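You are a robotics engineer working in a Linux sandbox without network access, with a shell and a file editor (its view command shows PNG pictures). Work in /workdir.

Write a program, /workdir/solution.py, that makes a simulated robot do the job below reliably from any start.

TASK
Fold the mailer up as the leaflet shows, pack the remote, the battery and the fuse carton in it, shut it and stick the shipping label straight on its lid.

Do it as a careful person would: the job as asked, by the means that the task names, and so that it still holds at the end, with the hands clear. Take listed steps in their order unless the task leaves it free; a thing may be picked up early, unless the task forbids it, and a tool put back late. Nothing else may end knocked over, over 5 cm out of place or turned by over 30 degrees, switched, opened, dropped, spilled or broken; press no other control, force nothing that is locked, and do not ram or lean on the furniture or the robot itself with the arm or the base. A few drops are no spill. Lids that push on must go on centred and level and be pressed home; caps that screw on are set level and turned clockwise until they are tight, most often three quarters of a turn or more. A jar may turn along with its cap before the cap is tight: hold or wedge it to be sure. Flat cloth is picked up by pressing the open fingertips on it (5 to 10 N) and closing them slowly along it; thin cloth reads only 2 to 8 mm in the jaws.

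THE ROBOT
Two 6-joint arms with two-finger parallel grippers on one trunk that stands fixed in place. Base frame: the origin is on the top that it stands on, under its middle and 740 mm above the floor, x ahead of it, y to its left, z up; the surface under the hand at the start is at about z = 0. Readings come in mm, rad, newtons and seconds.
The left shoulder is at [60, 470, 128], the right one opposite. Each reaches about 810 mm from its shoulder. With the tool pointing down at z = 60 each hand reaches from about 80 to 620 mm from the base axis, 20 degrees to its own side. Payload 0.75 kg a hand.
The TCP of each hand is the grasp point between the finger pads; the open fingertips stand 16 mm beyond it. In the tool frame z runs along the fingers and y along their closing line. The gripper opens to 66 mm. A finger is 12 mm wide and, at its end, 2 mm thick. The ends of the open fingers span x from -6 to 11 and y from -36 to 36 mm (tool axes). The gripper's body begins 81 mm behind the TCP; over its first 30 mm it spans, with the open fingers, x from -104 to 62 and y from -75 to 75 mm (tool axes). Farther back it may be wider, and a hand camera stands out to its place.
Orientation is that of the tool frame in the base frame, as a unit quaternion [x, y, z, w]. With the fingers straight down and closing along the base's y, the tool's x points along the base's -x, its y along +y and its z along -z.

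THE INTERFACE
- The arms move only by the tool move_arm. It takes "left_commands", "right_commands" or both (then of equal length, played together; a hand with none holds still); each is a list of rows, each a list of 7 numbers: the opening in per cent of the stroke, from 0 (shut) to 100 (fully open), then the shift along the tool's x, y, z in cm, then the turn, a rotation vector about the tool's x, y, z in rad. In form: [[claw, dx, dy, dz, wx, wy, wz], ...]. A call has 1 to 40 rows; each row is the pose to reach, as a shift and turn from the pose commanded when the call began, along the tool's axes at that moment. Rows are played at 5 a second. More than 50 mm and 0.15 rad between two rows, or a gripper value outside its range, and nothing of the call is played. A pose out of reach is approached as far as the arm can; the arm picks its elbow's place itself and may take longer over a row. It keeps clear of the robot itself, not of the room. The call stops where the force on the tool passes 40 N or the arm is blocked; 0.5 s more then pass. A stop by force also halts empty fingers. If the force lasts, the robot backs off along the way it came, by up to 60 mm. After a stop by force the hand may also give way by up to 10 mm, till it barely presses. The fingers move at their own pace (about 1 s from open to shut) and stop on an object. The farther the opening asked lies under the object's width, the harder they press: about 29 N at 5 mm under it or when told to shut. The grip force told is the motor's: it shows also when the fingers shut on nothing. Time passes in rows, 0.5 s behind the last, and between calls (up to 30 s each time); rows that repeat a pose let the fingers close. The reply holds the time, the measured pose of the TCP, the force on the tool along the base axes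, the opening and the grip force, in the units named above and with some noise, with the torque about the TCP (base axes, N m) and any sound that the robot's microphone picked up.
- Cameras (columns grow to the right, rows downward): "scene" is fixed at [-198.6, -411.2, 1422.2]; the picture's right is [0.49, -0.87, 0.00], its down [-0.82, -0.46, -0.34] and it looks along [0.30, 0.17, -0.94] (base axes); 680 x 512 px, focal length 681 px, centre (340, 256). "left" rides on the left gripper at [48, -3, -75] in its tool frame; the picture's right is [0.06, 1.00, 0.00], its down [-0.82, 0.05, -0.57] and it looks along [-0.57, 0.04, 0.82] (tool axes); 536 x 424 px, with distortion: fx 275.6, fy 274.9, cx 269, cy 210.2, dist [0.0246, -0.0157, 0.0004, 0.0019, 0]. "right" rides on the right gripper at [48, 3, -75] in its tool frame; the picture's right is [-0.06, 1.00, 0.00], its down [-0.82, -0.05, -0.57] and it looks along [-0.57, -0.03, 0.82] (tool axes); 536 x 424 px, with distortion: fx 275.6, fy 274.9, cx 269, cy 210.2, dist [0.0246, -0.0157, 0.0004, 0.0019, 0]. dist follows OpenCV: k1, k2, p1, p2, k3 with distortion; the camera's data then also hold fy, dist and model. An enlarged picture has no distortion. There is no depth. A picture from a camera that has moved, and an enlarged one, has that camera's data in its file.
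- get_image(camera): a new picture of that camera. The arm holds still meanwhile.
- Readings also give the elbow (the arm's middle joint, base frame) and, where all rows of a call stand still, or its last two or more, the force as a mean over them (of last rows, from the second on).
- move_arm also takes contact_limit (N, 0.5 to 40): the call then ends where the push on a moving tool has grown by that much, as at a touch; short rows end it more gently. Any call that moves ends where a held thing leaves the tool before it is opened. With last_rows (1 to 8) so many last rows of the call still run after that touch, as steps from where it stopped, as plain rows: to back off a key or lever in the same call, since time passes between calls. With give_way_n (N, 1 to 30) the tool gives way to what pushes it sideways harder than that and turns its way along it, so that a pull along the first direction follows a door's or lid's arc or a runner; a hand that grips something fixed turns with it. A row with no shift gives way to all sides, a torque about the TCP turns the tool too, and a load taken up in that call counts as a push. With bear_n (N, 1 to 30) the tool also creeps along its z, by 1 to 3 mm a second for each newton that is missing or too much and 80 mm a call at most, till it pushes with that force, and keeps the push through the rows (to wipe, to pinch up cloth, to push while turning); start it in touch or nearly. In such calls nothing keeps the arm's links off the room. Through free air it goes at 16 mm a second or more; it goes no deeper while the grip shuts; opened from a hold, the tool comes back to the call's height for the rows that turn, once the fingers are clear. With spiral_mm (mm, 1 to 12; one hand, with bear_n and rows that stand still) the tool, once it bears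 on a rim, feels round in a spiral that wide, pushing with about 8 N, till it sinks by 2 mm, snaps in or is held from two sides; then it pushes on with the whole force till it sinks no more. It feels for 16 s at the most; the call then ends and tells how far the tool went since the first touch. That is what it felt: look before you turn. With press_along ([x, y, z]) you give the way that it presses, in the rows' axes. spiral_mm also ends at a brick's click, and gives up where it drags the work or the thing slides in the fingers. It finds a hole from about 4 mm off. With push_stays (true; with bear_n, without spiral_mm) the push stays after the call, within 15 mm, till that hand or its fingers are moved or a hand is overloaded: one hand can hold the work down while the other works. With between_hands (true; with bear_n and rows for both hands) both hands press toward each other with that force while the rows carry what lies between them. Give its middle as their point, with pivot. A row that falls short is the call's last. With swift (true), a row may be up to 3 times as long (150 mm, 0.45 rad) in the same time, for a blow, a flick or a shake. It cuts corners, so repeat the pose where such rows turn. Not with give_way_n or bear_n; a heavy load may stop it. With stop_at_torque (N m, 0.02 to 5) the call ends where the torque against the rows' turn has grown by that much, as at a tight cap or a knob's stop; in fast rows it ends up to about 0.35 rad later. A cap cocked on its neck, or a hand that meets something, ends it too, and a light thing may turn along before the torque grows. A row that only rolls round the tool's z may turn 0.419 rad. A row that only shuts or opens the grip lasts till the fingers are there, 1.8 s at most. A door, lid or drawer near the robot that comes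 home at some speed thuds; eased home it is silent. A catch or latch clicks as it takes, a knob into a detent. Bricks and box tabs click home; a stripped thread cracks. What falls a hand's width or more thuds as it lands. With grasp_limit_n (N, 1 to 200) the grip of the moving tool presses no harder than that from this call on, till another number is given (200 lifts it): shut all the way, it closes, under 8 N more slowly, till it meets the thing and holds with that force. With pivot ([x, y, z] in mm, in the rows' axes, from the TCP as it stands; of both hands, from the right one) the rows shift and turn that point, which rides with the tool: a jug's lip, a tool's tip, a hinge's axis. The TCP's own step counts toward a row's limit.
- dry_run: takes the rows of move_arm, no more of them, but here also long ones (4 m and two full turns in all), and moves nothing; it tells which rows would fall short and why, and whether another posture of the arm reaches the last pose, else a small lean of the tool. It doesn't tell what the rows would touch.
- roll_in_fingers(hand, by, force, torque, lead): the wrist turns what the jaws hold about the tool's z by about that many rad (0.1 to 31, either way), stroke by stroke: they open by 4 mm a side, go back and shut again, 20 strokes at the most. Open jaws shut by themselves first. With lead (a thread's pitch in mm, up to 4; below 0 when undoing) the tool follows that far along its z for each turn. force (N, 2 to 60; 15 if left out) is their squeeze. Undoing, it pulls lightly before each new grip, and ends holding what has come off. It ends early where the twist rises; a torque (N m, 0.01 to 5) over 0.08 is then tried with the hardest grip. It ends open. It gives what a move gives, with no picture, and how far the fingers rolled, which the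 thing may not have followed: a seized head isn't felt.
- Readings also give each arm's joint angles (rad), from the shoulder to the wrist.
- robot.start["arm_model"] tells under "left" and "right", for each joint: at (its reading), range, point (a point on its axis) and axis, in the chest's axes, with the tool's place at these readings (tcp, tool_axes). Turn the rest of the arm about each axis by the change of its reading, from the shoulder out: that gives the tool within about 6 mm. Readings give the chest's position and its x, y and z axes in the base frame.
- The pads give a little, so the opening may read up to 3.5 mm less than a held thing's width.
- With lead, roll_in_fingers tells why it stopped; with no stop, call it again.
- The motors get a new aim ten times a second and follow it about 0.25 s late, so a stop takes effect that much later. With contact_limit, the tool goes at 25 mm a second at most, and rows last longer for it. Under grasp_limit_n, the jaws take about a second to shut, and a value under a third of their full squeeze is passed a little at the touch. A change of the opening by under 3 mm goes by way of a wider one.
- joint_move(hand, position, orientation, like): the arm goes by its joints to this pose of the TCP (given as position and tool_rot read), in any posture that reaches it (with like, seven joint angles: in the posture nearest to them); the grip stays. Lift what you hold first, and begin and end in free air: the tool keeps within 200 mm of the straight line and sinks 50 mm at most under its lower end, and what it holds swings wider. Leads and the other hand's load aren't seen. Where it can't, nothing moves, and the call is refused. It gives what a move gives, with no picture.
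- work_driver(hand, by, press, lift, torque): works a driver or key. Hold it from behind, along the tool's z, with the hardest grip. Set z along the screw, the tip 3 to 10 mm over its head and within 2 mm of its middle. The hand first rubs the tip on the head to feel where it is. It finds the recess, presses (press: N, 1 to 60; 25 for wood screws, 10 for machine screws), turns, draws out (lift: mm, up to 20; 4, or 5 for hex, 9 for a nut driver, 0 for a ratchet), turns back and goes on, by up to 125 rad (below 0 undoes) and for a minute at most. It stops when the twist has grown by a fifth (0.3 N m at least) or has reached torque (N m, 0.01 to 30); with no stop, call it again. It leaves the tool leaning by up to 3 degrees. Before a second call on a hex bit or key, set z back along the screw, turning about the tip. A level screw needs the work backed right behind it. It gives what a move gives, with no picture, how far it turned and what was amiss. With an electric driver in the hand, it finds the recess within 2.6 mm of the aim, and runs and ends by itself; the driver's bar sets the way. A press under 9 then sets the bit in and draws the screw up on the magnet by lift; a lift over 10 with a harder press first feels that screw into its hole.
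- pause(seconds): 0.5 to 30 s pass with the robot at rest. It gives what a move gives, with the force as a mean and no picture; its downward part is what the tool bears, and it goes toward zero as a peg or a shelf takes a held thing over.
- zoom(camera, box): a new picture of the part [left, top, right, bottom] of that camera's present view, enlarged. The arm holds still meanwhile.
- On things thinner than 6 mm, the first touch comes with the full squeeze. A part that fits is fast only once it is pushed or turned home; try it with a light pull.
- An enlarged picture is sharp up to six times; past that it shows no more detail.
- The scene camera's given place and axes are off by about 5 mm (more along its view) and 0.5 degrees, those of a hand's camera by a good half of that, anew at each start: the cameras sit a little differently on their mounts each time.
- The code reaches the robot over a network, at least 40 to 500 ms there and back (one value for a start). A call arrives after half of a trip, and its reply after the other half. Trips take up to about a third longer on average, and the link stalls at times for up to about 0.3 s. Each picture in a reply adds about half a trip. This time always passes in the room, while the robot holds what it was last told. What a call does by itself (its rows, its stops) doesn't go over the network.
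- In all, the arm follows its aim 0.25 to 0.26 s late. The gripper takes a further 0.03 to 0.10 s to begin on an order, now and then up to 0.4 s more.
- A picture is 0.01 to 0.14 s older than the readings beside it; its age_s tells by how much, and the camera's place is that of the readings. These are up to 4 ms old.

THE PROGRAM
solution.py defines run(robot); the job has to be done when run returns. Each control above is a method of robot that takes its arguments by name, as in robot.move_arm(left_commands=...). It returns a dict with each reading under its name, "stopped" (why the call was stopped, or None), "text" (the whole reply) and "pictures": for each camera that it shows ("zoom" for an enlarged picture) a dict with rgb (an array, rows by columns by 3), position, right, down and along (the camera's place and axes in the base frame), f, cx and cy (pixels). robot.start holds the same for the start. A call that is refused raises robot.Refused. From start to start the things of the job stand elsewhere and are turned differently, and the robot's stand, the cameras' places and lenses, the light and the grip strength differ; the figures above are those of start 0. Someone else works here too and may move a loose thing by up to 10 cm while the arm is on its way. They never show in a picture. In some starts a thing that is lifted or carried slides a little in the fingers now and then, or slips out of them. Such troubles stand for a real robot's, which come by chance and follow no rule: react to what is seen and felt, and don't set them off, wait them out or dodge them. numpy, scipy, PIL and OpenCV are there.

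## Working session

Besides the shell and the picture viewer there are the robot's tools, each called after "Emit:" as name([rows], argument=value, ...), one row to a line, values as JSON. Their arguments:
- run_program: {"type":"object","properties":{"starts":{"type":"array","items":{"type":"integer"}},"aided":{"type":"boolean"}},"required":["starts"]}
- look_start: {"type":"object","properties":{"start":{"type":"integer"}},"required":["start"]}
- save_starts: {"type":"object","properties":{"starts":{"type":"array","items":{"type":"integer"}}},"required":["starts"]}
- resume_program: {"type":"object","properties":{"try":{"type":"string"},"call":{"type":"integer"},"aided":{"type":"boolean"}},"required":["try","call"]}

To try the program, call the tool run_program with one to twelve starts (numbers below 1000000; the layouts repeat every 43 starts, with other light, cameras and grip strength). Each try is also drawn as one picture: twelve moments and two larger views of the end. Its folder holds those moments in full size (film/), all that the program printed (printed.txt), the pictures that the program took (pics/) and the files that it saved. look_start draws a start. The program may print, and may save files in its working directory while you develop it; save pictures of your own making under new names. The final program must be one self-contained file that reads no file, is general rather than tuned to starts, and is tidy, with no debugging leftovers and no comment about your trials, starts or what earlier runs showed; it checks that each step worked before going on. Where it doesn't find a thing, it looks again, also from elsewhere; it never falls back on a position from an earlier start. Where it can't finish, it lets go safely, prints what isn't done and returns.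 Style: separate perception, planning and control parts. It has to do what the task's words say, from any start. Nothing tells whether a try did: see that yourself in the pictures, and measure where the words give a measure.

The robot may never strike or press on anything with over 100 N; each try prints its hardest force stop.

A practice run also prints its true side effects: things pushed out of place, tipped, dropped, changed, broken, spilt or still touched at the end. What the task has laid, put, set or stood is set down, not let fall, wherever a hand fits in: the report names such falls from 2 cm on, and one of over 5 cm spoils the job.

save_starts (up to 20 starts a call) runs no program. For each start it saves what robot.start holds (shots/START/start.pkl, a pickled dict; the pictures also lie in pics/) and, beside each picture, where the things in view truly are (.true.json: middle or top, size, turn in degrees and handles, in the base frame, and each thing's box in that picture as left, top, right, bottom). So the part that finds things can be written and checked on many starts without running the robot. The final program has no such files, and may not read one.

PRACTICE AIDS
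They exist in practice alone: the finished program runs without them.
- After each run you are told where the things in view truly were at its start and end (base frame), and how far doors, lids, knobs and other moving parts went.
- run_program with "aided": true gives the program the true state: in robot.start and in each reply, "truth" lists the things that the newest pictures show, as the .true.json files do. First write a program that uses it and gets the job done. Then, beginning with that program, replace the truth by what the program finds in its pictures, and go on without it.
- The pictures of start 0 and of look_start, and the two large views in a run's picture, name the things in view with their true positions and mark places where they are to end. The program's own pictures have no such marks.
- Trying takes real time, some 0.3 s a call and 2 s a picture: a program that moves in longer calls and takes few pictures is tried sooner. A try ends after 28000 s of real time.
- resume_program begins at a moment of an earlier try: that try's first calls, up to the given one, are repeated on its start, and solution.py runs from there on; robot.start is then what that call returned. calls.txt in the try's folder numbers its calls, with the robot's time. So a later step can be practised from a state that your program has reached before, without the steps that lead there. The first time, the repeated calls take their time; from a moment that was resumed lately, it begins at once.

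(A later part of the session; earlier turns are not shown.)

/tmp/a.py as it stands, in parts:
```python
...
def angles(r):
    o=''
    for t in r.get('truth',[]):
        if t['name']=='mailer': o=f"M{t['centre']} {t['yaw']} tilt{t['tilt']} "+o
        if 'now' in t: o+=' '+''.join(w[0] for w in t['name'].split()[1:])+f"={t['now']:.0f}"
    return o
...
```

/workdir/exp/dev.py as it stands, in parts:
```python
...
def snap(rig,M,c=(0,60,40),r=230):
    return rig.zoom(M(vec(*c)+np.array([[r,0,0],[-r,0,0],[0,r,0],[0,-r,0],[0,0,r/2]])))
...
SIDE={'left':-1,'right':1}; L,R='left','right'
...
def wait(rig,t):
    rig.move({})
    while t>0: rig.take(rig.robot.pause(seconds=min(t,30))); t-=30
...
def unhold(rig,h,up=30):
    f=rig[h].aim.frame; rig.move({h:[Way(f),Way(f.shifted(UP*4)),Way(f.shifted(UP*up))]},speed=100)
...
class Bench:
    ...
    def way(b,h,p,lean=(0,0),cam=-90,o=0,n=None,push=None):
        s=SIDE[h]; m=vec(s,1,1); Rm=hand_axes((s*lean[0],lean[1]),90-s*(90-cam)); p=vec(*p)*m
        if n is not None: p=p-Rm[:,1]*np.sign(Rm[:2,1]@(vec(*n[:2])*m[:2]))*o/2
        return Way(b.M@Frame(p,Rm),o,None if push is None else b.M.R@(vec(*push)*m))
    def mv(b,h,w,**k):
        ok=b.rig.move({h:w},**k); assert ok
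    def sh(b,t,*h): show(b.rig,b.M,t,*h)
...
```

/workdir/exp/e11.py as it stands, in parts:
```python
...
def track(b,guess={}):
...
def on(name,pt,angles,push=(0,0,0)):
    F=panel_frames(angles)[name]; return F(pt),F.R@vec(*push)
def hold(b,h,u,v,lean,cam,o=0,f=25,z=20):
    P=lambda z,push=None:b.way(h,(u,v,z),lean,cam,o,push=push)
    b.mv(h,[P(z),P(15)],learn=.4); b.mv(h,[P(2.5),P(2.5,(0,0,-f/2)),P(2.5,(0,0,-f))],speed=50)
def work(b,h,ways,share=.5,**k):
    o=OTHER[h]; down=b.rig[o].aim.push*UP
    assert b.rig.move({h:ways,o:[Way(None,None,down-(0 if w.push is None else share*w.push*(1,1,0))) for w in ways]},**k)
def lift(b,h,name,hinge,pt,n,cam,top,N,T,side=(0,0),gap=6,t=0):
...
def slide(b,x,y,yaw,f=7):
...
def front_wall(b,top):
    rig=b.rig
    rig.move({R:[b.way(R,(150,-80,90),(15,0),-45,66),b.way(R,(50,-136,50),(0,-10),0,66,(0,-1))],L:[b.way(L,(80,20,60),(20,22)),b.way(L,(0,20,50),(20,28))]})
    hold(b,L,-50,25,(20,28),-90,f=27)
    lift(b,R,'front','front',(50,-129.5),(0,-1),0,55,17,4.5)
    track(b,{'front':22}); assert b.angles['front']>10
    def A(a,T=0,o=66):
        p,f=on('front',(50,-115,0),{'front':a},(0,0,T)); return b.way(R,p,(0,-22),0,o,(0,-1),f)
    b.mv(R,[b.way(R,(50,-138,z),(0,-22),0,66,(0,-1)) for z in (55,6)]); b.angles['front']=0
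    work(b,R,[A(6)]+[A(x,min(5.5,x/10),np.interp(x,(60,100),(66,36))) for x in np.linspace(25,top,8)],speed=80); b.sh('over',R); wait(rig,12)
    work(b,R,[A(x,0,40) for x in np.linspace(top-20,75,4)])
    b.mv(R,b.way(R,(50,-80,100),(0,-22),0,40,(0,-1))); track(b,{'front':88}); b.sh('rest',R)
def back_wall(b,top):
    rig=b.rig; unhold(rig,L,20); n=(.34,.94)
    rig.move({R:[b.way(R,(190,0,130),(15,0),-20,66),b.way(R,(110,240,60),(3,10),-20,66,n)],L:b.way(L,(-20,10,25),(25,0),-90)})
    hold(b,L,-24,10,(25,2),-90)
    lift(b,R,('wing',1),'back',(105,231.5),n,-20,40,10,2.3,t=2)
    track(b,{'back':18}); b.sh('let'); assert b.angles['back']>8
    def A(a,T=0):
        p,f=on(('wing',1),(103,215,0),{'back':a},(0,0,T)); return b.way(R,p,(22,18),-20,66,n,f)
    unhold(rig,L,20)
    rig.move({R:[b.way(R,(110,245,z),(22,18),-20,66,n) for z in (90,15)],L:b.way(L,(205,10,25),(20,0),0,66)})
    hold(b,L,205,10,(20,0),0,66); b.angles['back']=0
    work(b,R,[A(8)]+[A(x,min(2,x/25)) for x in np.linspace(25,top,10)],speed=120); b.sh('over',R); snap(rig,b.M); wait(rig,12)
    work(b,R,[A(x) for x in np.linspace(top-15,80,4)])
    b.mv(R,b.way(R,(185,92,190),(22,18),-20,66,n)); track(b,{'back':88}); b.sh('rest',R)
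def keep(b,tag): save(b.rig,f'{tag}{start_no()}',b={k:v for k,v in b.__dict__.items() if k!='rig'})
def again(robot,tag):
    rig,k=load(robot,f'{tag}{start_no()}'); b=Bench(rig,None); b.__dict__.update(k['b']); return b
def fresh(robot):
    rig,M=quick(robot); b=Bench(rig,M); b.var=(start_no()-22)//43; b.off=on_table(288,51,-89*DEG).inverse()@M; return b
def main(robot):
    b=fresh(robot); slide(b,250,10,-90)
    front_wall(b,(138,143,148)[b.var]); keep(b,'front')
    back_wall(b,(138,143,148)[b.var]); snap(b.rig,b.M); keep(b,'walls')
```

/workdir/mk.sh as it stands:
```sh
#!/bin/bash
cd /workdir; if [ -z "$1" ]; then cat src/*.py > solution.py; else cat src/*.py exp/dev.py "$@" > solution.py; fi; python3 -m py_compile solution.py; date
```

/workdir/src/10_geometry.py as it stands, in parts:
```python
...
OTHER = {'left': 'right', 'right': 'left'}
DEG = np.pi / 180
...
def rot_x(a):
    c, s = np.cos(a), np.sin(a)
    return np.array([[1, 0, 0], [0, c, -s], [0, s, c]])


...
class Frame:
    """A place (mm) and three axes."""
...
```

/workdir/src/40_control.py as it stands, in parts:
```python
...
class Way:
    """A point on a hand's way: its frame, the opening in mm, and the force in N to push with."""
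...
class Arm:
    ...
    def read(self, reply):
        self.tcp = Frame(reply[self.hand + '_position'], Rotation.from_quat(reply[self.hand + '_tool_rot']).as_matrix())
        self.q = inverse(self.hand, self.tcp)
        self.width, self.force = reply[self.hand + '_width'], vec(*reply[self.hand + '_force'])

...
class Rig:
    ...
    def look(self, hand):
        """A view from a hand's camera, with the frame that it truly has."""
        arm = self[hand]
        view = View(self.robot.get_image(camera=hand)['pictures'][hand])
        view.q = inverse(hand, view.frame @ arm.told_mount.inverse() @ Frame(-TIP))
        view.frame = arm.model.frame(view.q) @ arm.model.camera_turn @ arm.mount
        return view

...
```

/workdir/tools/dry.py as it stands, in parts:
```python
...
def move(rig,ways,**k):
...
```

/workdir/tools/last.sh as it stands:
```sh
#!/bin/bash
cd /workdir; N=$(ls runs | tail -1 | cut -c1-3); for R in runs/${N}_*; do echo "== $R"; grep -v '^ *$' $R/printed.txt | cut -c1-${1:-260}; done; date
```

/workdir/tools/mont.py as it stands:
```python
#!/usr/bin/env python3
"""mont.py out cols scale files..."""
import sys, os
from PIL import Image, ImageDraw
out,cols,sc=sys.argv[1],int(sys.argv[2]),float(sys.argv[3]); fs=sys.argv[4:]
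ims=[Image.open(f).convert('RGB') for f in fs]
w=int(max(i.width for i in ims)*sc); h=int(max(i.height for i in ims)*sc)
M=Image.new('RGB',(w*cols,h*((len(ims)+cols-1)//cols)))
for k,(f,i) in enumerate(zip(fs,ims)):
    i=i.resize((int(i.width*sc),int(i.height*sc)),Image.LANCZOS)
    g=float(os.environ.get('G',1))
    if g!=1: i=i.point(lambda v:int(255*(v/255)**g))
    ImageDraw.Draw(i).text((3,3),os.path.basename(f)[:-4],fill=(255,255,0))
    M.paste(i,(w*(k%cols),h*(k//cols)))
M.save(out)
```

```bash
cd /workdir
python3 - <<'EOF'
s=open('/workdir/exp/e11.py').read()
i=s.index('def back_wall'); j=s.index('def keep'); k=s.index('def main')
open('/workdir/exp/b0.py','w').write(s[:i].replace('wait(rig,12)','wait(rig,3)')+s[j:k])
EOF
cat > exp/b1.py <<'EOF'
def back_wall(b,top):
    rig=b.rig; unhold(rig,L,20); n=(.34,.94); fw=b.angles['front']
    def G(a,o,r=48):
        F=Frame((0,59,1.5),rot_x(-a*DEG)); p=F(on('front',(45,-59-r,1.5),{'front':fw})[0]-F.p)
        return b.way(R,p,(8,fw-90+a),0,o,push=(0,0,min(a/6,2.3)))
    rig.move({R:[G(0,40,90),G(0,40)],L:b.way(L,(60,100,25),(30,5),-90)})
    hold(b,L,60,100,(30,5),-90,f=20)
    b.mv(R,G(0,0)); b.angles['front']=0; b.mv(R,[G(a,0) for a in (10,20,30,42)],speed=80); b.sh('up',R); wait(rig,2)
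    b.mv(R,[G(30,0),Way(G(20,0).frame)]); b.sh('down',R); unhold(rig,L,40)
    b.mv(L,b.way(L,(205,30,70),(20,0),0,66))
    b.mv(R,[Way(G(a,0).frame) for a in (10,0)],speed=60); b.mv(R,G(0,40)); b.mv(R,G(0,40,95))
    track(b,{'back':18,'front':85}); b.sh('let'); assert b.angles['back']>8
    def A(a,T=0):
        p,f=on(('wing',1),(100,215,0),{'back':a},(0,0,T)); return b.way(R,p,(22,18),-20,66,n,f)
    rig.move({R:[b.way(R,(110,200,100),(22,10),-20,66,n)]+[b.way(R,(110,245,z),(22,18),-20,66,n) for z in (80,15)],L:b.way(L,(205,10,25),(20,0),0,66)})
    hold(b,L,205,10,(20,0),0,66); b.angles['back']=0
    work(b,R,[A(8)]+[A(x,min(2,x/25)) for x in np.linspace(25,top,10)],speed=120); b.sh('over',R); snap(rig,b.M); wait(rig,3)
    work(b,R,[A(x) for x in np.linspace(top-15,75,4)])
    b.mv(R,b.way(R,(185,102,190),(22,18),-20,66,n)); track(b,{'back':85}); b.sh('rest',R); unhold(rig,L,100)
def ear(b,h,e,top):
    rig=b.rig; name=('back ear' if e>0 else 'front ear'); wall=name.split()[0]; s=SIDE[h]
    def A(a,T=0,r=None,z=24):
        p,f=on((name,1),(95+(r or np.interp(a,(0,60),(50,42))),e*(59+z),-4),{(name,1):a,wall:b.angles[wall]},(0,0,T)); return b.way(h,p,(48,4),-90,0,None,f)
    b.mv(h,[A(0,0,85,40),A(-15,0,80),A(-22,0,52)],learn=.3); b.angles[name,s]=top
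    work(b,h,[A(x,2.3*(x>10)) for x in np.linspace(0,top,9)],speed=70); b.sh('ear',h); wait(rig,3)
    work(b,h,[A(x) for x in np.linspace(top-20,65,4)]+[A(30,0,85,40)],speed=100); track(b,{(name,s):80}); b.sh('rest')
def ears(b,h,top):
    rig=b.rig; o=OTHER[h]
    rig.move({h:[b.way(h,(200,0,110),(25,4),-90,0),b.way(h,(190,0,50),(48,4),-90,0)],o:[b.way(o,(190,-20,100),(25,-5),90,0),b.way(o,(20,-8,100),(25,-8),90,0)]})
    hold(b,o,-12,-4,(25,-8),90,z=60)
    for e in (1,-1): ear(b,h,e,top)
    unhold(rig,o,90)
EOF
cat > exp/m.py <<'EOF'
def main(robot):
    b=again(robot,'front')
    back_wall(b,(146,150,154)[b.var]); keep(b,'walls')
    ears(b,R,(130,140,150)[b.var]); ears(b,L,(130,140,150)[b.var]); snap(b.rig,b.M); keep(b,'ears')
EOF
./mk.sh exp/b0.py exp/b1.py exp/m.py && python3 tools/dry.py 108
```

```text
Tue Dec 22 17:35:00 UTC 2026
#22 back_wall: b.mv(R,G(0,0)); b.angles['front']=0; b.mv(R,[G(a,0 ->  r:front -1
#32 back_wall: rig.move({R:[b.way(R,(110,200,100),(22,10),-20,66, ->  r:lid 1 r:('wing', 1) -1
#34 hold: b.mv(h,[P(z),P(15)],learn=.4); b.mv(h,[P(2.5),P(2. ->  l:('inner', -1) -1
#38 unhold: f=rig[h].aim.frame; rig.move({h:[Way(f),Way(f.shif ->  l:('inner', -1) -1
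#45 ear: b.mv(h,[A(0,0,85,40),A(-15,0,80),A(-22,0,52)],lear ->  r:('front ear', 1) 0
#50 hold: b.mv(h,[P(z),P(15)],learn=.4); b.mv(h,[P(2.5),P(2. ->  r:('front ear', 1) 1
#51 hold: b.mv(h,[P(z),P(15)],learn=.4); b.mv(h,[P(2.5),P(2. ->  r:('front ear', 1) -2
#55 ear: b.mv(h,[A(0,0,85,40),A(-15,0,80),A(-22,0,52)],lear ->  l:('front ear', -1) 3
#58 unhold: f=rig[h].aim.frame; rig.move({h:[Way(f),Way(f.shif ->  r:('front ear', 1) -2
real 1 s
sim time 95
```

```bash
cd /workdir && sed -i 's/b.way(o,(20,-8,100),(25,-8),90,0)/b.way(o,(20,-8,100),(8,-5),90,0)/; s/hold(b,o,-12,-4,(25,-8),90,z=60)/hold(b,o,8,-6,(8,-5),90,z=60)/; s/\[A(0,0,85,40),A(-15,0,80)/[A(25,0,85,40),A(0,0,80,30),A(-18,0,80)/' exp/b1.py && ./mk.sh exp/b0.py exp/b1.py exp/m.py && python3 tools/dry.py 108
```

```text
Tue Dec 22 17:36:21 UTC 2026
#22 back_wall: b.mv(R,G(0,0)); b.angles['front']=0; b.mv(R,[G(a,0 ->  r:front -1
#32 back_wall: rig.move({R:[b.way(R,(110,200,100),(22,10),-20,66, ->  r:lid 1 r:('wing', 1) -1
#34 hold: b.mv(h,[P(z),P(15)],learn=.4); b.mv(h,[P(2.5),P(2. ->  l:('inner', -1) -1
#38 unhold: f=rig[h].aim.frame; rig.move({h:[Way(f),Way(f.shif ->  l:('inner', -1) -1
#45 ear: b.mv(h,[A(25,0,85,40),A(0,0,80,30),A(-18,0,80),A(- ->  r:('front ear', 1) 0
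#49 ears: rig.move({h:[b.way(h,(200,0,110),(25,4),-90,0),b.w ->  l:lid 2 l:tuck 0
#55 ear: b.mv(h,[A(25,0,85,40),A(0,0,80,30),A(-18,0,80),A(- ->  l:('front ear', -1) 3
real 2 s
sim time 95
```

Emit:
resume_program(try="018_start108", call=17, aided=true)

```text
start 108: the program ran to its end; ended at 139 s after 43 calls; force stops 1, the hardest at 40 N; side effects: return label feed tipped; return mailer is still touched; picture: runs/019_start108/film.png
truly, at the start (base frame, mm): mailer middle [288.0, 51.0, 2.0], turned -89.0 degrees; remote middle [536.0, 276.0, 8.0], turned 75.0 degrees; mailer inside top [292.0, 51.0, 3.0], turned -89.0 degrees; battery middle [314.0, 396.0, 8.0], turned -126.0 degrees; fuse carton middle [160.0, 280.0, 8.0], turned -49.0 degrees; mailer right back ear middle [384.0, -69.0, 2.0], turned to 0.0 degrees (shut 90.0, open 0.0); mailer right outer wall middle [291.0, -83.0, 2.0], turned to -0.0 degrees (shut 90.0, open 0.0); mailer right wall top middle [292.0, -122.0, 2.0], turned to 0.0 degrees (shut 90.0, open 0.0); mailer back wall middle [383.0, 53.0, 2.0], turned to -0.0 degrees (shut 90.0, open 0.0); mailer right inner wall middle [293.0, -160.0, 2.0], turned to 0.0 degrees (shut 90.0, open 0.0); mailer right lid wing middle [478.0, -59.0, 2.0], turned to 0.0 degrees (shut 90.0, open 0.0); mailer right front ear middle [198.0, -72.0, 2.0], turned to -0.0 degrees (shut 90.0, open 0.0); mailer lid middle [476.0, 55.0, 2.0], turned to -0.0 degrees (shut 90.0, open 0.0); mailer front wall middle [194.0, 49.0, 2.0], turned to 0.0 degrees (shut 90.0, open 0.0); mailer left inner wall middle [284.0, 262.0, 2.0], turned to 0.0 degrees (shut 90.0, open 0.0); mailer left wall top middle [285.0, 224.0, 2.0], turned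 to 0.0 degrees (shut 90.0, open 0.0)
truly, at the end (base frame, mm): mailer middle [314.0, 6.0, 2.0], turned -80.0 degrees; remote middle [536.0, 276.0, 8.0], turned 75.0 degrees; mailer inside top [318.0, 6.0, 3.0], turned -80.0 degrees; battery middle [314.0, 396.0, 8.0], turned -126.0 degrees; fuse carton middle [160.0, 280.0, 8.0], turned -49.0 degrees; shipping label middle [404.0, -335.0, 102.0], turned -43.0 degrees; mailer front wall middle [247.0, -6.0, 36.0], turned to 75.0 degrees (shut 90.0, open 0.0); mailer left back ear middle [385.0, 141.0, 9.0], turned to 0.3 degrees (shut 90.0, open 0.0); mailer right front ear middle [288.0, -97.0, 41.0], turned to 85.9 degrees (shut 90.0, open 0.0); mailer left wall top middle [285.0, 176.0, 2.0], turned to -0.2 degrees (shut 90.0, open 0.0); mailer left inner wall middle [279.0, 214.0, 2.0], turned to 0.1 degrees (shut 90.0, open 0.0); mailer back wall middle [406.0, 21.0, 9.0], turned to 12.3 degrees (shut 90.0, open 0.0); mailer left outer wall middle [291.0, 138.0, 2.0], turned to 0.1 degrees (shut 90.0, open 0.0); mailer left lid wing middle [477.0, 149.0, 28.0], turned to 0.4 degrees (shut 90.0, open 0.0); mailer right outer wall middle [336.0, -126.0, 2.0], turned to 0.0 degrees (shut 90.0, open 0.0); mailer left front ear middle [224.0, 113.0, 34.0], turned to -7.2 degrees (shut 90.0, open 0.0)
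truly, parts that move: mailer right back ear turns from 90 (shut) to 0 (open) degrees: 0 at the start, 0 to 0.1 on the way, 0.1 at the end; mailer right outer wall turns from 90 (shut) to 0 (open) degrees: -0 at the start, -0 to 0.5 on the way, 0 at the end; mailer right wall top turns from 90 (shut) to 0 (open) degrees: 0 at the start, 0 to 0.2 on the way, 0.2 at the end; mailer back wall turns from 90 (shut) to 0 (open) degrees: -0 at the start, -0 to 40.5 on the way, 12.3 at the end; mailer right inner wall turns from 90 (shut) to 0 (open) degrees: 0 at the start, 0 to 0 on the way, -0 at the end; mailer right lid wing turns from 90 (shut) to 0 (open) degrees: 0 at the start, -3.4 to 0.1 on the way, -0.6 at the end; mailer right front ear turns from 90 (shut) to 0 (open) degrees: -0 at the start, -19 to 149.3 on the way, 85.9 at the end; mailer lid turns from 90 (shut) to 0 (open) degrees: -0 at the start, -1.4 to 1 on the way, -1.4 at the end
 -6 3] w0 | M[314, 6, 2] -80 t0 bw=12 fw=85 lfe=-7 rfe=-7
#50 rest: | M[314, 6, 2] -80 t0 bw=12 fw=85 lfe=-7 rfe=-7
#52 ear: r[ 60.1 -36.8 28.2] e[-1.2 -1.2 0.4] F[-2 6 0] w0 | M[314, 6, 2] -80 t0 bw=12 fw=75 lfe=-7 rfe=149
#55 rest: | M[314, 6, 2] -80 t0 bw=12 fw=75 lfe=-7 rfe=86
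   >> 60 ['stopped in row 8 (left hand): the force on the tool passed its limit at 40 N (the readings are from after the stop); the commanded pose is now the measured one']
ASSERT ok=b.rig.move({h:w},**k); assert ok
real 178 s
```

```bash
cd /workdir && tools/last.sh
```

```text
== runs/019_start108
#23 up: r[ 46.  1.8 119.5] e[1. 1.4 0.9] F[11 -8 -5] w2 | M[278, 18, 42] -89 t41 bw=40 fw=85 lfe=-7 rfe=-7
#26 down: r[ 45.7 -39.  83.6] e[ 0.7 0.2 -4.5] F[-8 5 0] w2 | M[266, 18, 19] -89 t17 bw=17 fw=88 lfe=-7 rfe=-7
#31 let: | M[263, 18, 17] -90 t15 bw=15 fw=80 lfe=-7 rfe=-7
#35 over: r[ 91.9 -110.6  83.1] e[ 0.5 -1.2 -1.7] F[-1 1 3] w66 | M[314, 6, 2] -80 t0 bw=11 fw=85 lfe=-7 rfe=-7
#41 rest: r[166.  -7.5 202.3] e[ 0.1 0.2 -1.2] F[-4 7 2] w66 | M[314, 6, 2] -80 t0 fw=85 lfe=-7 rfe=-7
SAVED walls108 at call 42
#47 ear: r[61.2 36.2 30.1] e[-0.2 0.8 2.5] F[ 4 -6 3] w0 | M[314, 6, 2] -80 t0 bw=12 fw=85 lfe=-7 rfe=-7
#50 rest: | M[314, 6, 2] -80 t0 bw=12 fw=85 lfe=-7 rfe=-7
#52 ear: r[ 60.1 -36.8 28.2] e[-1.2 -1.2 0.4] F[-2 6 0] w0 | M[314, 6, 2] -80 t0 bw=12 fw=75 lfe=-7 rfe=149
#55 rest: | M[314, 6, 2] -80 t0 bw=12 fw=75 lfe=-7 rfe=86
   >> 60 ['stopped in row 8 (left hand): the force on the tool passed its limit at 40 N (the readings are from after the stop); the commanded pose is now the measured one']
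ASSERT ok=b.rig.move({h:w},**k); assert ok
real 178 s
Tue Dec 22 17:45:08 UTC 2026
```

View /workdir/runs/019_start108/film.png

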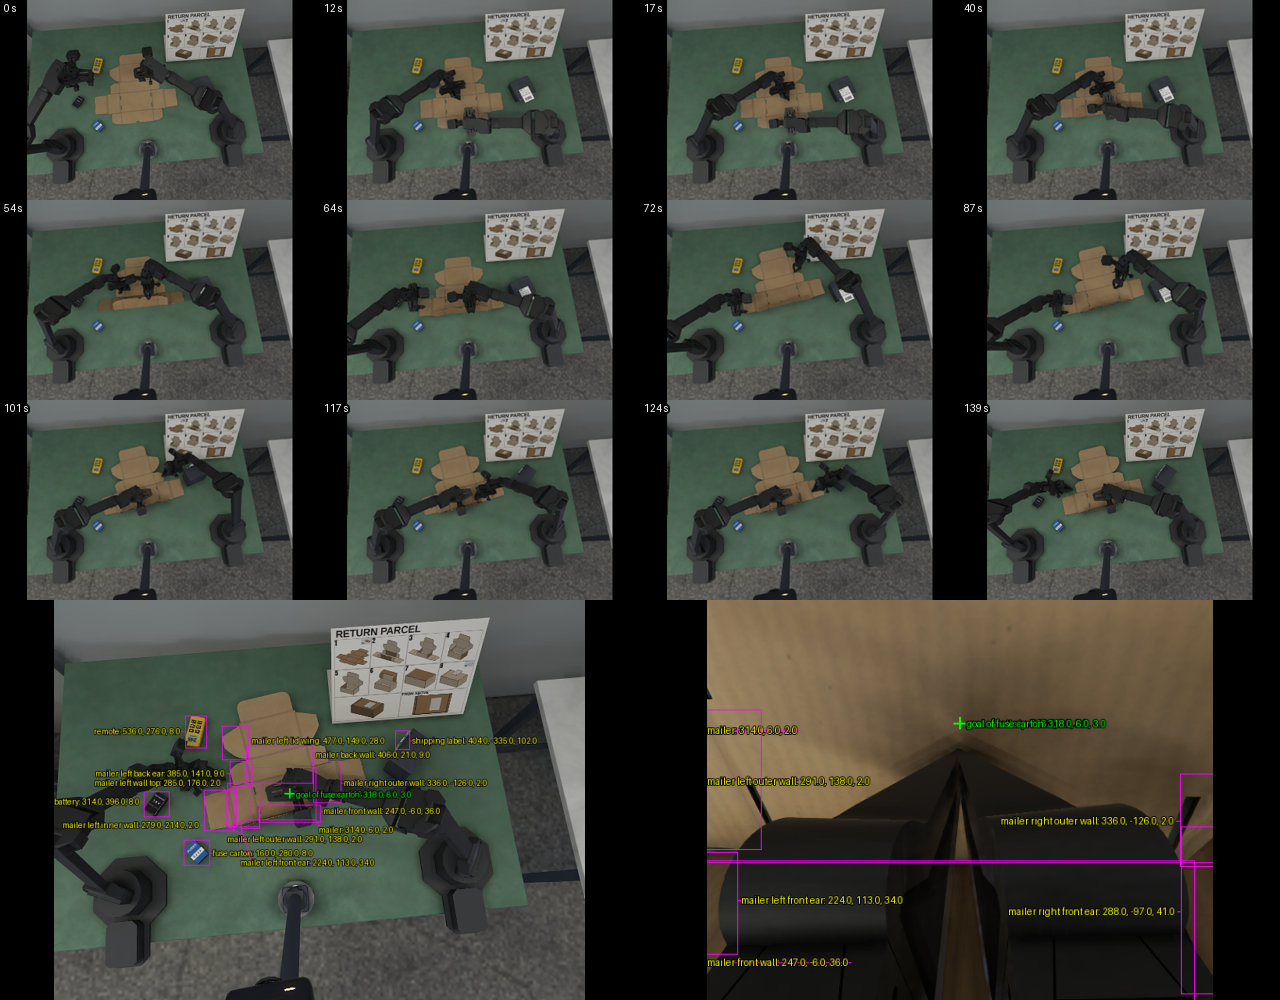

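```bash
cd /workdir
python3 - <<'EOF'
s=open('/workdir/exp/b1.py').read()
s=s.replace("speed=60); b.mv(R,G(0,40)); b.mv(R,G(0,40,95))","speed=60); hold(b,L,205,10,(20,0),0,66); b.mv(R,G(0,40)); b.mv(R,G(0,40,100))")
s=s.replace("for z in (80,15)],L:b.way(L,(205,10,25),(20,0),0,66)})\n    hold(b,L,205,10,(20,0),0,66); b.angles","for z in (80,15)]})\n    b.angles")
s=s.replace("unhold(rig,L,100)","assert b.angles['back']>60; unhold(rig,L,100)")
s=s.replace("(48,4)","(46,4)").replace("[A(25,0,85,40),A(0,0,80,30),A(-18,0,80),A(-22,0,52)]","[A(10,0,70,88),A(-24,0,70,88),A(-24,0,56,70),A(-24,0,54)]")
s=s.replace("[A(30,0,85,40)],speed=100)","[A(50,0,65,40),A(40,0,75,88)],speed=100)").replace("[b.way(h,(200,0,110),(25,4),-90,0),b.way(h,(190,0,50),(46,4),-90,0)]","[b.way(h,(225,-10,130),(25,4),-90,0),b.way(h,(170,0,100),(46,4),-90,0)]")
s=s.replace("    unhold(rig,o,90)\n","    unhold(rig,o,90); b.mv(o,b.way(o,(200,-20,110),(25,-5),90,0))\n")
s+='''
def side(b,h,N=9):
    rig=b.rig; o=OTHER[h]; s=SIDE[h]; O,T,I=('outer',1),('rim',1),('inner',1)
    rig.move({h:b.way(h,(250,0,100),(10,0),-90,66,(1,0)),o:[b.way(o,(190,-20,100),(25,-5),90,0),b.way(o,(45,-8,100),(8,-5),90,0)]})
    hold(b,o,45,-5,(8,-5),90,z=60)
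    lift(b,h,I,O,(244.5,0),(1,0),-90,40,N,1.5,t=1); track(b,{('outer',s):15,('rim',s):0,('inner',s):0}); b.sh('let')
    assert on(('inner',s),(s*245,0,0),b.angles)[0][2]>15
    def A(a,c,T_=0,o=66,lean=22,f=1,r=228,v=0):
        p,n=on(I,(r,v,0),{O:a,T:c/2,I:c/2},(0,0,T_)); return b.way(h,p,(lean,-8),90,o,(f,0),n)
    b.mv(h,[b.way(h,(252,0,105),(15,0),-90,66,(1,0))]+[b.way(h,(250,0,z),(l,0),90,66,(1,0)) for z,l in ((105,15),(8,12))]); b.angles['outer',s]=0
    work(b,h,[A(6,0,0,66,18)]+[A(x,5,1.4) for x in (20,35,50,65,80,90)],speed=100); b.sh('up',h); rig.look(h)
    work(b,h,[A(90,x,3,40,22) for x in (20,45,70,95,110)],speed=80); b.sh('over',h); wait(rig,2); snap(rig,b.M)
    work(b,h,[A(90,x,0,40,22) for x in (90,60)]+[A(80,50,0,40),A(60,45,0,50),A(45,40,0,66)]); track(b,{('outer',s):50,('rim',s):30,('inner',s):30}); b.sh('rest',h); snap(rig,b.M)
'''
open('/workdir/exp/b1.py','w').write(s)
EOF
cat > exp/m.py <<'EOF'
def main(robot):
    b=fresh(robot); slide(b,240,35,-90)
    front_wall(b,148)
    back_wall(b,(146,150,154)[b.var]); keep(b,'walls')
    ears(b,R,(130,140,150)[b.var]); ears(b,L,(130,140,150)[b.var]); snap(b.rig,b.M); keep(b,'ears')
    side(b,R,(7,9,11)[b.var]); keep(b,'half')
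EOF
./mk.sh exp/b0.py exp/b1.py exp/m.py && python3 tools/dry.py 108
```

```text
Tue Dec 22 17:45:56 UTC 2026
#17 back_wall: b.mv(R,G(0,0)); b.angles['front']=0; b.mv(R,[G(a,0 ->  r:front -1
#29 back_wall: rig.move({R:[b.way(R,(110,200,100),(22,10),-20,66, ->  r:lid 1 r:('wing', 1) -1
#62 side: b.mv(h,[b.way(h,(252,0,105),(15,0),-90,66,(1,0))]+ ->  r:('inner', 1) -1
real 2 s
sim time 155
```

```bash
cd /workdir && python3 - <<'EOF'
s=open('/workdir/exp/b1.py').read()
s=s.replace("(250,0,100),(10,0),-90,66","(250,0,100),(10,0),90,66").replace("(1,0),-90,40,N","(1,0),90,40,N")
s=s.replace("    assert on(('inner',s),(s*245,0,0),b.angles)[0][2]>15","    E=on(('inner',s),(s*245,0,0),b.angles)[0]*(s,1,1); assert E[2]>15")
s=s.replace("[b.way(h,(252,0,105),(15,0),-90,66,(1,0))]+[b.way(h,(250,0,z),(l,0),90,66,(1,0)) for z,l in ((105,15),(8,12))]","[b.way(h,(E[0]+8,0,z),(20,0),90,66,(1,0)) for z in (105,max(E[2]-18,5))]")
s=s.replace("[A(6,0,0,66,18)]+[A(x,5,1.4) for x in (20,35,50,65,80,90)]","[A(x,5,1.4*(x>25)) for x in np.linspace((E[2]-18)/2.4,90,7)]")
open('/workdir/exp/b1.py','w').write(s)
EOF
./mk.sh exp/b0.py exp/b1.py exp/m.py && python3 tools/dry.py 108
```

```text
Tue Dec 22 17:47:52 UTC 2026
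#17 back_wall: b.mv(R,G(0,0)); b.angles['front']=0; b.mv(R,[G(a,0 ->  r:front -1
#29 back_wall: rig.move({R:[b.way(R,(110,200,100),(22,10),-20,66, ->  r:lid 1 r:('wing', 1) -1
real 2 s
sim time 149
```

Emit:
run_program(starts=[22,65,108], aided=true)

```text
start 22: the program ran to its end; ended at 187 s after 82 calls; force stops 0; side effects: return mailer is still touched; picture: runs/020_start22/film.png
truly, at the start (base frame, mm): mailer middle [288.0, 51.0, 2.0], turned -89.0 degrees; remote middle [536.0, 276.0, 8.0], turned 75.0 degrees; mailer inside top [292.0, 51.0, 3.0], turned -89.0 degrees; battery middle [314.0, 396.0, 8.0], turned -126.0 degrees; fuse carton middle [160.0, 280.0, 8.0], turned -49.0 degrees; shipping label middle [275.0, -359.0, 75.0], turned -71.0 degrees; mailer right back ear middle [384.0, -69.0, 2.0], turned to 0.0 degrees (shut 90.0, open 0.0); mailer right outer wall middle [291.0, -83.0, 2.0], turned to -0.0 degrees (shut 90.0, open 0.0); mailer right wall top middle [292.0, -122.0, 2.0], turned to 0.0 degrees (shut 90.0, open 0.0); mailer back wall middle [383.0, 53.0, 2.0], turned to -0.0 degrees (shut 90.0, open 0.0); mailer right inner wall middle [293.0, -160.0, 2.0], turned to 0.0 degrees (shut 90.0, open 0.0); mailer right lid wing middle [478.0, -59.0, 2.0], turned to 0.0 degrees (shut 90.0, open 0.0); mailer right front ear middle [198.0, -72.0, 2.0], turned to -0.0 degrees (shut 90.0, open 0.0); mailer lid middle [476.0, 55.0, 2.0], turned to -0.0 degrees (shut 90.0, open 0.0); mailer front wall middle [194.0, 49.0, 2.0], turned to 0.0 degrees (shut 90.0, open 0.0); mailer left inner wall middle [284.0, 262.0, 2.0], turned to 0.0 degrees (shut 90.0, open 0.0)
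truly, at the end (base frame, mm): mailer middle [250.0, 41.0, 2.0], turned -91.0 degrees; remote middle [536.0, 276.0, 8.0], turned 75.0 degrees; mailer inside top [254.0, 41.0, 3.0], turned -91.0 degrees; battery middle [314.0, 396.0, 8.0], turned -126.0 degrees; fuse carton middle [160.0, 280.0, 8.0], turned -49.0 degrees; shipping label middle [275.0, -359.0, 75.0], turned -71.0 degrees; mailer left front ear middle [208.0, 144.0, 42.0], turned to 75.6 degrees (shut 90.0, open 0.0); mailer front wall middle [181.0, 43.0, 35.0], turned to 72.5 degrees (shut 90.0, open 0.0); mailer left back ear middle [304.0, 141.0, 44.0], turned to 77.8 degrees (shut 90.0, open 0.0); mailer left outer wall middle [253.0, 175.0, 2.0], turned to 0.2 degrees (shut 90.0, open 0.0); mailer back wall middle [326.0, 40.0, 33.0], turned to 63.0 degrees (shut 90.0, open 0.0); mailer right inner wall middle [246.0, -170.0, 3.0], turned to 0.9 degrees (shut 90.0, open 0.0); mailer right wall top middle [247.0, -132.0, 2.0], turned to 0.8 degrees (shut 90.0, open 0.0); mailer left wall top middle [254.0, 214.0, 2.0], turned to -0.5 degrees (shut 90.0, open 0.0); mailer right front ear middle [203.0, -60.0, 42.0], turned to 73.4 degrees (shut 90.0, open 0.0); mailer right outer wall middle [248.0, -93.0, 2.0], turned to 0.1 degrees (shut 90.0, open 0.0)
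truly, parts that move: mailer right back ear turns from 90 (shut) to 0 (open) degrees: 0 at the start, -4.1 to 0 on the way, -1.1 at the end; mailer right outer wall turns from 90 (shut) to 0 (open) degrees: -0 at the start, -0 to 0.4 on the way, 0.1 at the end; mailer right wall top turns from 90 (shut) to 0 (open) degrees: 0 at the start, 0 to 0.8 on the way, 0.8 at the end; mailer back wall turns from 90 (shut) to 0 (open) degrees: -0 at the start, -0 to 113.5 on the way, 63 at the end; mailer right inner wall turns from 90 (shut) to 0 (open) degrees: 0 at the start, 0 to 0.9 on the way, 0.9 at the end; mailer right lid wing turns from 90 (shut) to 0 (open) degrees: 0 at the start, -2.6 to 6.8 on the way, -2.6 at the end; mailer right front ear turns from 90 (shut) to 0 (open) degrees: -0 at the start, -12.4 to 128.6 on the way, 73.4 at the end; mailer lid turns from 90 (shut) to 0 (open) degrees: -0 at the start, -0 to 10.8 on the way, 0.1 at the end
78 lfe=132 rbe=-1 rfe=73
#70 rest: | M[250, 41, 2] -91 t0 bw=63 fw=72 lbe=78 lfe=76 rbe=-1 rfe=73
SAVED ears22 at call 73
#78 edge: r[213.4 -1.8  5.9] e[ 2.4 -1.8 0.1] F[12 -5 12] w66 | M[251, 41, 2] -91 t0 bw=63 fw=72 lbe=78 lfe=76 rbe=-1 rfe=73
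#79 lift: r[174.5 -4.5 99.9] e[-3.4 -4.5 0.3] F[ 5 -2 -2] w66 | M[251, 41, 2] -91 t0 bw=63 fw=72 lbe=78 lfe=76 rfe=73
#82 let: | M[250, 41, 2] -91 t0 bw=63 fw=72 lbe=78 lfe=76 rfe=73
ASSERT ('inner',s),(s*245,0,0),b.angles)[0]*(s,1,1); assert E[2]>15
real 433 s

start 65: the program ran to its end; ended at 201 s after 82 calls; force stops 0; side effects: return mailer is still touched; picture: runs/020_start65/film.png
truly, at the start (base frame, mm): mailer middle [288.0, 51.0, 2.0], turned -89.0 degrees; remote middle [536.0, 276.0, 8.0], turned 75.0 degrees; mailer inside top [292.0, 51.0, 3.0], turned -89.0 degrees; battery middle [314.0, 396.0, 8.0], turned -126.0 degrees; fuse carton middle [160.0, 280.0, 8.0], turned -49.0 degrees; shipping label middle [275.0, -359.0, 75.0], turned -71.0 degrees; mailer right back ear middle [384.0, -69.0, 2.0], turned to 0.0 degrees (shut 90.0, open 0.0); mailer right outer wall middle [291.0, -83.0, 2.0], turned to -0.0 degrees (shut 90.0, open 0.0); mailer back wall middle [383.0, 53.0, 2.0], turned to -0.0 degrees (shut 90.0, open 0.0); mailer right wall top middle [292.0, -122.0, 2.0], turned to 0.0 degrees (shut 90.0, open 0.0); mailer right lid wing middle [478.0, -59.0, 2.0], turned to 0.0 degrees (shut 90.0, open 0.0); mailer right inner wall middle [293.0, -160.0, 2.0], turned to 0.0 degrees (shut 90.0, open 0.0); mailer lid middle [476.0, 55.0, 2.0], turned to -0.0 degrees (shut 90.0, open 0.0); mailer right front ear middle [198.0, -72.0, 2.0], turned to -0.0 degrees (shut 90.0, open 0.0); mailer front wall middle [194.0, 49.0, 2.0], turned to 0.0 degrees (shut 90.0, open 0.0); mailer left back ear middle [379.0, 174.0, 2.0], turned to 0.0 degrees (shut 90.0, open 0.0)
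truly, at the end (base frame, mm): mailer middle [252.0, 41.0, 2.0], turned -91.0 degrees; remote middle [536.0, 276.0, 8.0], turned 75.0 degrees; mailer inside top [256.0, 41.0, 3.0], turned -91.0 degrees; battery middle [314.0, 396.0, 8.0], turned -126.0 degrees; fuse carton middle [160.0, 280.0, 8.0], turned -49.0 degrees; shipping label middle [275.0, -359.0, 75.0], turned -71.0 degrees; mailer left front ear middle [208.0, 141.0, 42.0], turned to 81.3 degrees (shut 90.0, open 0.0); mailer left back ear middle [302.0, 138.0, 43.0], turned to 85.6 degrees (shut 90.0, open 0.0); mailer front wall middle [181.0, 42.0, 35.0], turned to 71.0 degrees (shut 90.0, open 0.0); mailer left outer wall middle [253.0, 175.0, 2.0], turned to 0.1 degrees (shut 90.0, open 0.0); mailer back wall middle [325.0, 41.0, 34.0], turned to 66.2 degrees (shut 90.0, open 0.0); mailer right inner wall middle [250.0, -170.0, 2.0], turned to -0.1 degrees (shut 90.0, open 0.0); mailer right wall top middle [250.0, -131.0, 2.0], turned to -0.2 degrees (shut 90.0, open 0.0); mailer left wall top middle [254.0, 214.0, 2.0], turned to -0.4 degrees (shut 90.0, open 0.0); mailer right front ear middle [205.0, -58.0, 42.0], turned to 79.1 degrees (shut 90.0, open 0.0); mailer right outer wall middle [251.0, -93.0, 2.0], turned to 0.3 degrees (shut 90.0, open 0.0)
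truly, parts that move: mailer right back ear turns from 90 (shut) to 0 (open) degrees: 0 at the start, -4.1 to 0.1 on the way, -1.1 at the end; mailer right outer wall turns from 90 (shut) to 0 (open) degrees: -0 at the start, -0 to 0.3 on the way, 0.3 at the end; mailer back wall turns from 90 (shut) to 0 (open) degrees: -0 at the start, -0 to 116.2 on the way, 66.2 at the end; mailer right wall top turns from 90 (shut) to 0 (open) degrees: 0 at the start, -0.2 to 0.2 on the way, -0.2 at the end; mailer right lid wing turns from 90 (shut) to 0 (open) degrees: 0 at the start, 0 to 13.1 on the way, 5.5 at the end; mailer right inner wall turns from 90 (shut) to 0 (open) degrees: 0 at the start, -0.1 to 0 on the way, -0.1 at the end; mailer lid turns from 90 (shut) to 0 (open) degrees: -0 at the start, -0 to 14.7 on the way, 0.2 at the end; mailer right front ear turns from 90 (shut) to 0 (open) degrees: -0 at the start, -13.6 to 137.1 on the way, 79.1 at the end
6 lfe=141 rbe=-1 rfe=79
#70 rest: | M[252, 41, 2] -91 t0 bw=66 fw=71 lbe=86 lfe=81 rbe=-1 rfe=79
SAVED ears65 at call 73
#78 edge: r[210.6 -2.2  5.5] e[-0.4 -2.2 -0.2] F[11 -5 1] w66 | M[252, 41, 2] -91 t0 bw=66 fw=71 lbe=86 lfe=81 rbe=-1 rfe=79
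#79 lift: r[173.2 -4.7 97.6] e[-4.6 -4.7 -2. ] F[ 5 -3 -2] w66 | M[252, 41, 2] -91 t0 bw=66 fw=71 lbe=86 lfe=81 rfe=79
#82 let: | M[252, 41, 2] -91 t0 bw=66 fw=71 lbe=86 lfe=81 rfe=79
ASSERT ('inner',s),(s*245,0,0),b.angles)[0]*(s,1,1); assert E[2]>15
real 478 s

start 108: the program ran to its end; ended at 21 s after 11 calls; force stops 0; side effects: return mailer is still touched; picture: runs/020_start108/film.png
truly, at the start (base frame, mm): mailer middle [288.0, 51.0, 2.0], turned -89.0 degrees; remote middle [536.0, 276.0, 8.0], turned 75.0 degrees; mailer inside top [292.0, 51.0, 3.0], turned -89.0 degrees; battery middle [314.0, 396.0, 8.0], turned -126.0 degrees; fuse carton middle [160.0, 280.0, 8.0], turned -49.0 degrees; mailer right back ear middle [384.0, -69.0, 2.0], turned to 0.0 degrees (shut 90.0, open 0.0); mailer right outer wall middle [291.0, -83.0, 2.0], turned to -0.0 degrees (shut 90.0, open 0.0); mailer right wall top middle [292.0, -122.0, 2.0], turned to 0.0 degrees (shut 90.0, open 0.0); mailer back wall middle [383.0, 53.0, 2.0], turned to -0.0 degrees (shut 90.0, open 0.0); mailer right inner wall middle [293.0, -160.0, 2.0], turned to 0.0 degrees (shut 90.0, open 0.0); mailer right lid wing middle [478.0, -59.0, 2.0], turned to 0.0 degrees (shut 90.0, open 0.0); mailer right front ear middle [198.0, -72.0, 2.0], turned to -0.0 degrees (shut 90.0, open 0.0); mailer lid middle [476.0, 55.0, 2.0], turned to -0.0 degrees (shut 90.0, open 0.0); mailer front wall middle [194.0, 49.0, 2.0], turned to 0.0 degrees (shut 90.0, open 0.0); mailer left inner wall middle [284.0, 262.0, 2.0], turned to 0.0 degrees (shut 90.0, open 0.0); mailer left wall top middle [285.0, 224.0, 2.0], turned to 0.0 degrees (shut 90.0, open 0.0)
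truly, at the end (base frame, mm): mailer middle [255.0, 39.0, 2.0], turned -89.0 degrees; remote middle [536.0, 276.0, 8.0], turned 75.0 degrees; mailer inside top [259.0, 39.0, 3.0], turned -89.0 degrees; battery middle [314.0, 396.0, 8.0], turned -126.0 degrees; fuse carton middle [160.0, 280.0, 8.0], turned -49.0 degrees; shipping label middle [275.0, -359.0, 75.0], turned -71.0 degrees; mailer back wall middle [350.0, 39.0, 2.0], turned to 0.0 degrees (shut 90.0, open 0.0); mailer front wall middle [161.0, 38.0, 8.0], turned to 9.8 degrees (shut 90.0, open 0.0); mailer right outer wall middle [256.0, -95.0, 2.0], turned to 0.1 degrees (shut 90.0, open 0.0); mailer right back ear middle [349.0, -82.0, 2.0], turned to 0.0 degrees (shut 90.0, open 0.0); mailer right front ear middle [164.0, -84.0, 7.0], turned to 0.1 degrees (shut 90.0, open 0.0); mailer right wall top middle [257.0, -134.0, 2.0], turned to 0.2 degrees (shut 90.0, open 0.0); mailer lid middle [443.0, 40.0, 2.0], turned to -0.0 degrees (shut 90.0, open 0.0); mailer right lid wing middle [444.0, -73.0, 2.0], turned to 0.0 degrees (shut 90.0, open 0.0); mailer right inner wall middle [257.0, -172.0, 2.0], turned to 0.0 degrees (shut 90.0, open 0.0); mailer left back ear middle [347.0, 161.0, 2.0], turned to 0.0 degrees (shut 90.0, open 0.0)
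truly, parts that move: mailer right back ear turns from 90 (shut) to 0 (open) degrees: 0 at the start, 0 to 0 on the way, 0 at the end; mailer right outer wall turns from 90 (shut) to 0 (open) degrees: -0 at the start, -0 to 0.1 on the way, 0.1 at the end; mailer right wall top turns from 90 (shut) to 0 (open) degrees: 0 at the start, 0 to 0.2 on the way, 0.2 at the end; mailer back wall turns from 90 (shut) to 0 (open) degrees: -0 at the start, -0 to -0 on the way, 0 at the end; mailer right inner wall turns from 90 (shut) to 0 (open) degrees: 0 at the start, 0 to 0 on the way, 0 at the end; mailer right lid wing turns from 90 (shut) to 0 (open) degrees: 0 at the start, 0 to 0 on the way, 0 at the end; mailer right front ear turns from 90 (shut) to 0 (open) degrees: -0 at the start, -0 to 0.1 on the way, 0.1 at the end; mailer lid turns from 90 (shut) to 0 (open) degrees: -0 at the start, -0 to -0 on the way, -0 at the end
#3 slid: l[-141.8  1.8  1.9] e[-1.8 1.8 -0.6] F[2 3 5] w0 r[141.1  3.2  2. ] e[ 1.1 3.2 -0.5] F[-3 4 5] w0 | M[253, 40, 2] -89 t0
#9 edge: r[ 51.9 -95.3  6.1] e[1.9 0.7 0.3] F[ 11 -17  8] w66 | M[254, 39, 2] -89 t0
#10 lift: r[ 58.5 -45.6 55.4] e[ 8.5 21.8 -8. ] F[ 3 -2 -3] w66 | M[255, 39, 2] -89 t0 fw=10
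ASSERT track(b,{'front':22}); assert b.angles['front']>10
real 37 s
```

```bash
cd /workdir && grep -v '^ *$' runs/020_start65/printed.txt | cut -c1-200; ls runs/020_start65/pics; python3 tools/mont.py /tmp/a.png 2 0.8 $(ls runs/020_start65/pics/*zoom.png | sed -n '1p;2p;3p;$p')
```

```text
#3 slid: l[-142.   2.4  1.4] e[-2.  2.4 -1.1] F[2 4 7] w0 r[140.9  3.9  2.1] e[ 0.9 3.9 -0.4] F[-2 5 7] w0 | M[252, 42, 2] -90 t0
#9 edge: r[ 50.4 -94.9  5.8] e[0.4 1.1 0. ] F[ 11 -17  9] w66 | M[252, 40, 2] -90 t0
#10 lift: r[ 50.9 -66.9 59. ] e[ 0.9 0.6 -4.4] F[ 2 -12  5] w66 | M[256, 40, 2] -90 t0 fw=49
   >> 12 ["right hand out of reach, approached as far as the arm can: row 6 (row 6: the arm would meet the robot's body; short by 4.0 mm and 0.0 rad)"]
#13 over: r[49.4 3.5 45.8] e[-0.6 -0.9 6.7] F[-1 -6 11] w36 | M[256, 40, 2] -90 t0 fw=140 rfe=-8
#17 rest: r[ 50.7 -60.6 108. ] e[0.7 0.8 0.5] F[ 0 0 -4] w40 | M[256, 40, 2] -90 t0 fw=81
#23 up: r[ 45.1  1. 125.9] e[0.1 3.4 5.3] F[11 -7 -5] w2 | M[271, 39, 42] -89 t41 bw=40 fw=81 l=1
#26 down: r[ 45.3 -40.9 89.4] e[0.3 1.7 0.5] F[-8 5 0] w2 | M[259, 39, 20] -90 t18 bw=17 fw=84
#34 let: | M[256, 40, 2] -90 t0 fw=81
#36 over: r[ 90.5 -101.3  95.9] e[-0.9 2.9 1.6] F[-2 2 5] w66 | M[250, 40, 2] -92 t0 lbe=-3 llw=-11 l=15 rlw=13 tf=-1
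#41 rest: r[174.3 88.1 204.4] e[0.8 2.6 0.9] F[-5 6 1] w66 | M[250, 40, 2] -92 t0 bw=116 fw=81 lbe=-1 llw=-8 rbe=-1 rlw=6
SAVED walls65 at call 42
#47 ear: r[67.4 24.2 10.7] e[1. 3.8 1.5] F[10 -5 0] w0 | M[252, 41, 2] -91 t0 bw=62 fw=81 rbe=-1 rlw=7
#50 rest: | M[252, 42, 2] -90 t0 bw=62 fw=81 lbe=-1 rbe=-1
#52 ear: r[ 65.7 -32.3 30.9] e[-0.7 -0.2 0.6] F[ 6 -2 2] w0 | M[252, 42, 2] -90 t0 bw=62 fw=72 lbe=-1 rbe=-1 rfe=137
#55 rest: | M[252, 42, 2] -90 t0 bw=62 fw=72 lbe=-1 rbe=-1 rfe=79
#62 ear: l[-70.3 51.4 39.9] e[-3.9 8.6 2.6] F[-8 -3 2] w0 | M[252, 42, 2] -91 t0 bw=67 fw=72 lbe=148 llw=-29 rfe=79
#65 rest: | M[252, 41, 2] -91 t0 bw=66 fw=72 lbe=86 llw=-12 rbe=-1 rfe=79
#67 ear: l[-65.4 -35.6 32.1] e[ 0.9 1.2 -1.9] F[-5 -1 3] w0 | M[252, 41, 2] -91 t0 bw=66 fw=71 lbe=86 lfe=141 rbe=-1 rfe=79
#70 rest: | M[252, 41, 2] -91 t0 bw=66 fw=71 lbe=86 lfe=81 rbe=-1 rfe=79
SAVED ears65 at call 73
#78 edge: r[210.6 -2.2  5.5] e[-0.4 -2.2 -0.2] F[11 -5 1] w66 | M[252, 41, 2] -91 t0 bw=66 fw=71 lbe=86 lfe=81 rbe=-1 rfe=79
#79 lift: r[173.2 -4.7 97.6] e[-4.6 -4.7 -2. ] F[ 5 -3 -2] w66 | M[252, 41, 2] -91 t0 bw=66 fw=71 lbe=86 lfe=81 rfe=79
#82 let: | M[252, 41, 2] -91 t0 bw=66 fw=71 lbe=86 lfe=81 rfe=79
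ASSERT ('inner',s),(s*245,0,0),b.angles)[0]*(s,1,1); assert E[2]>15
real 478 s
000_left.json
000_left.png
000_right.json
000_right.png
000_scene.json
000_scene.png
045_zoom.json
045_zoom.png
049_zoom.json
049_zoom.png
096_zoom.json
096_zoom.png
```

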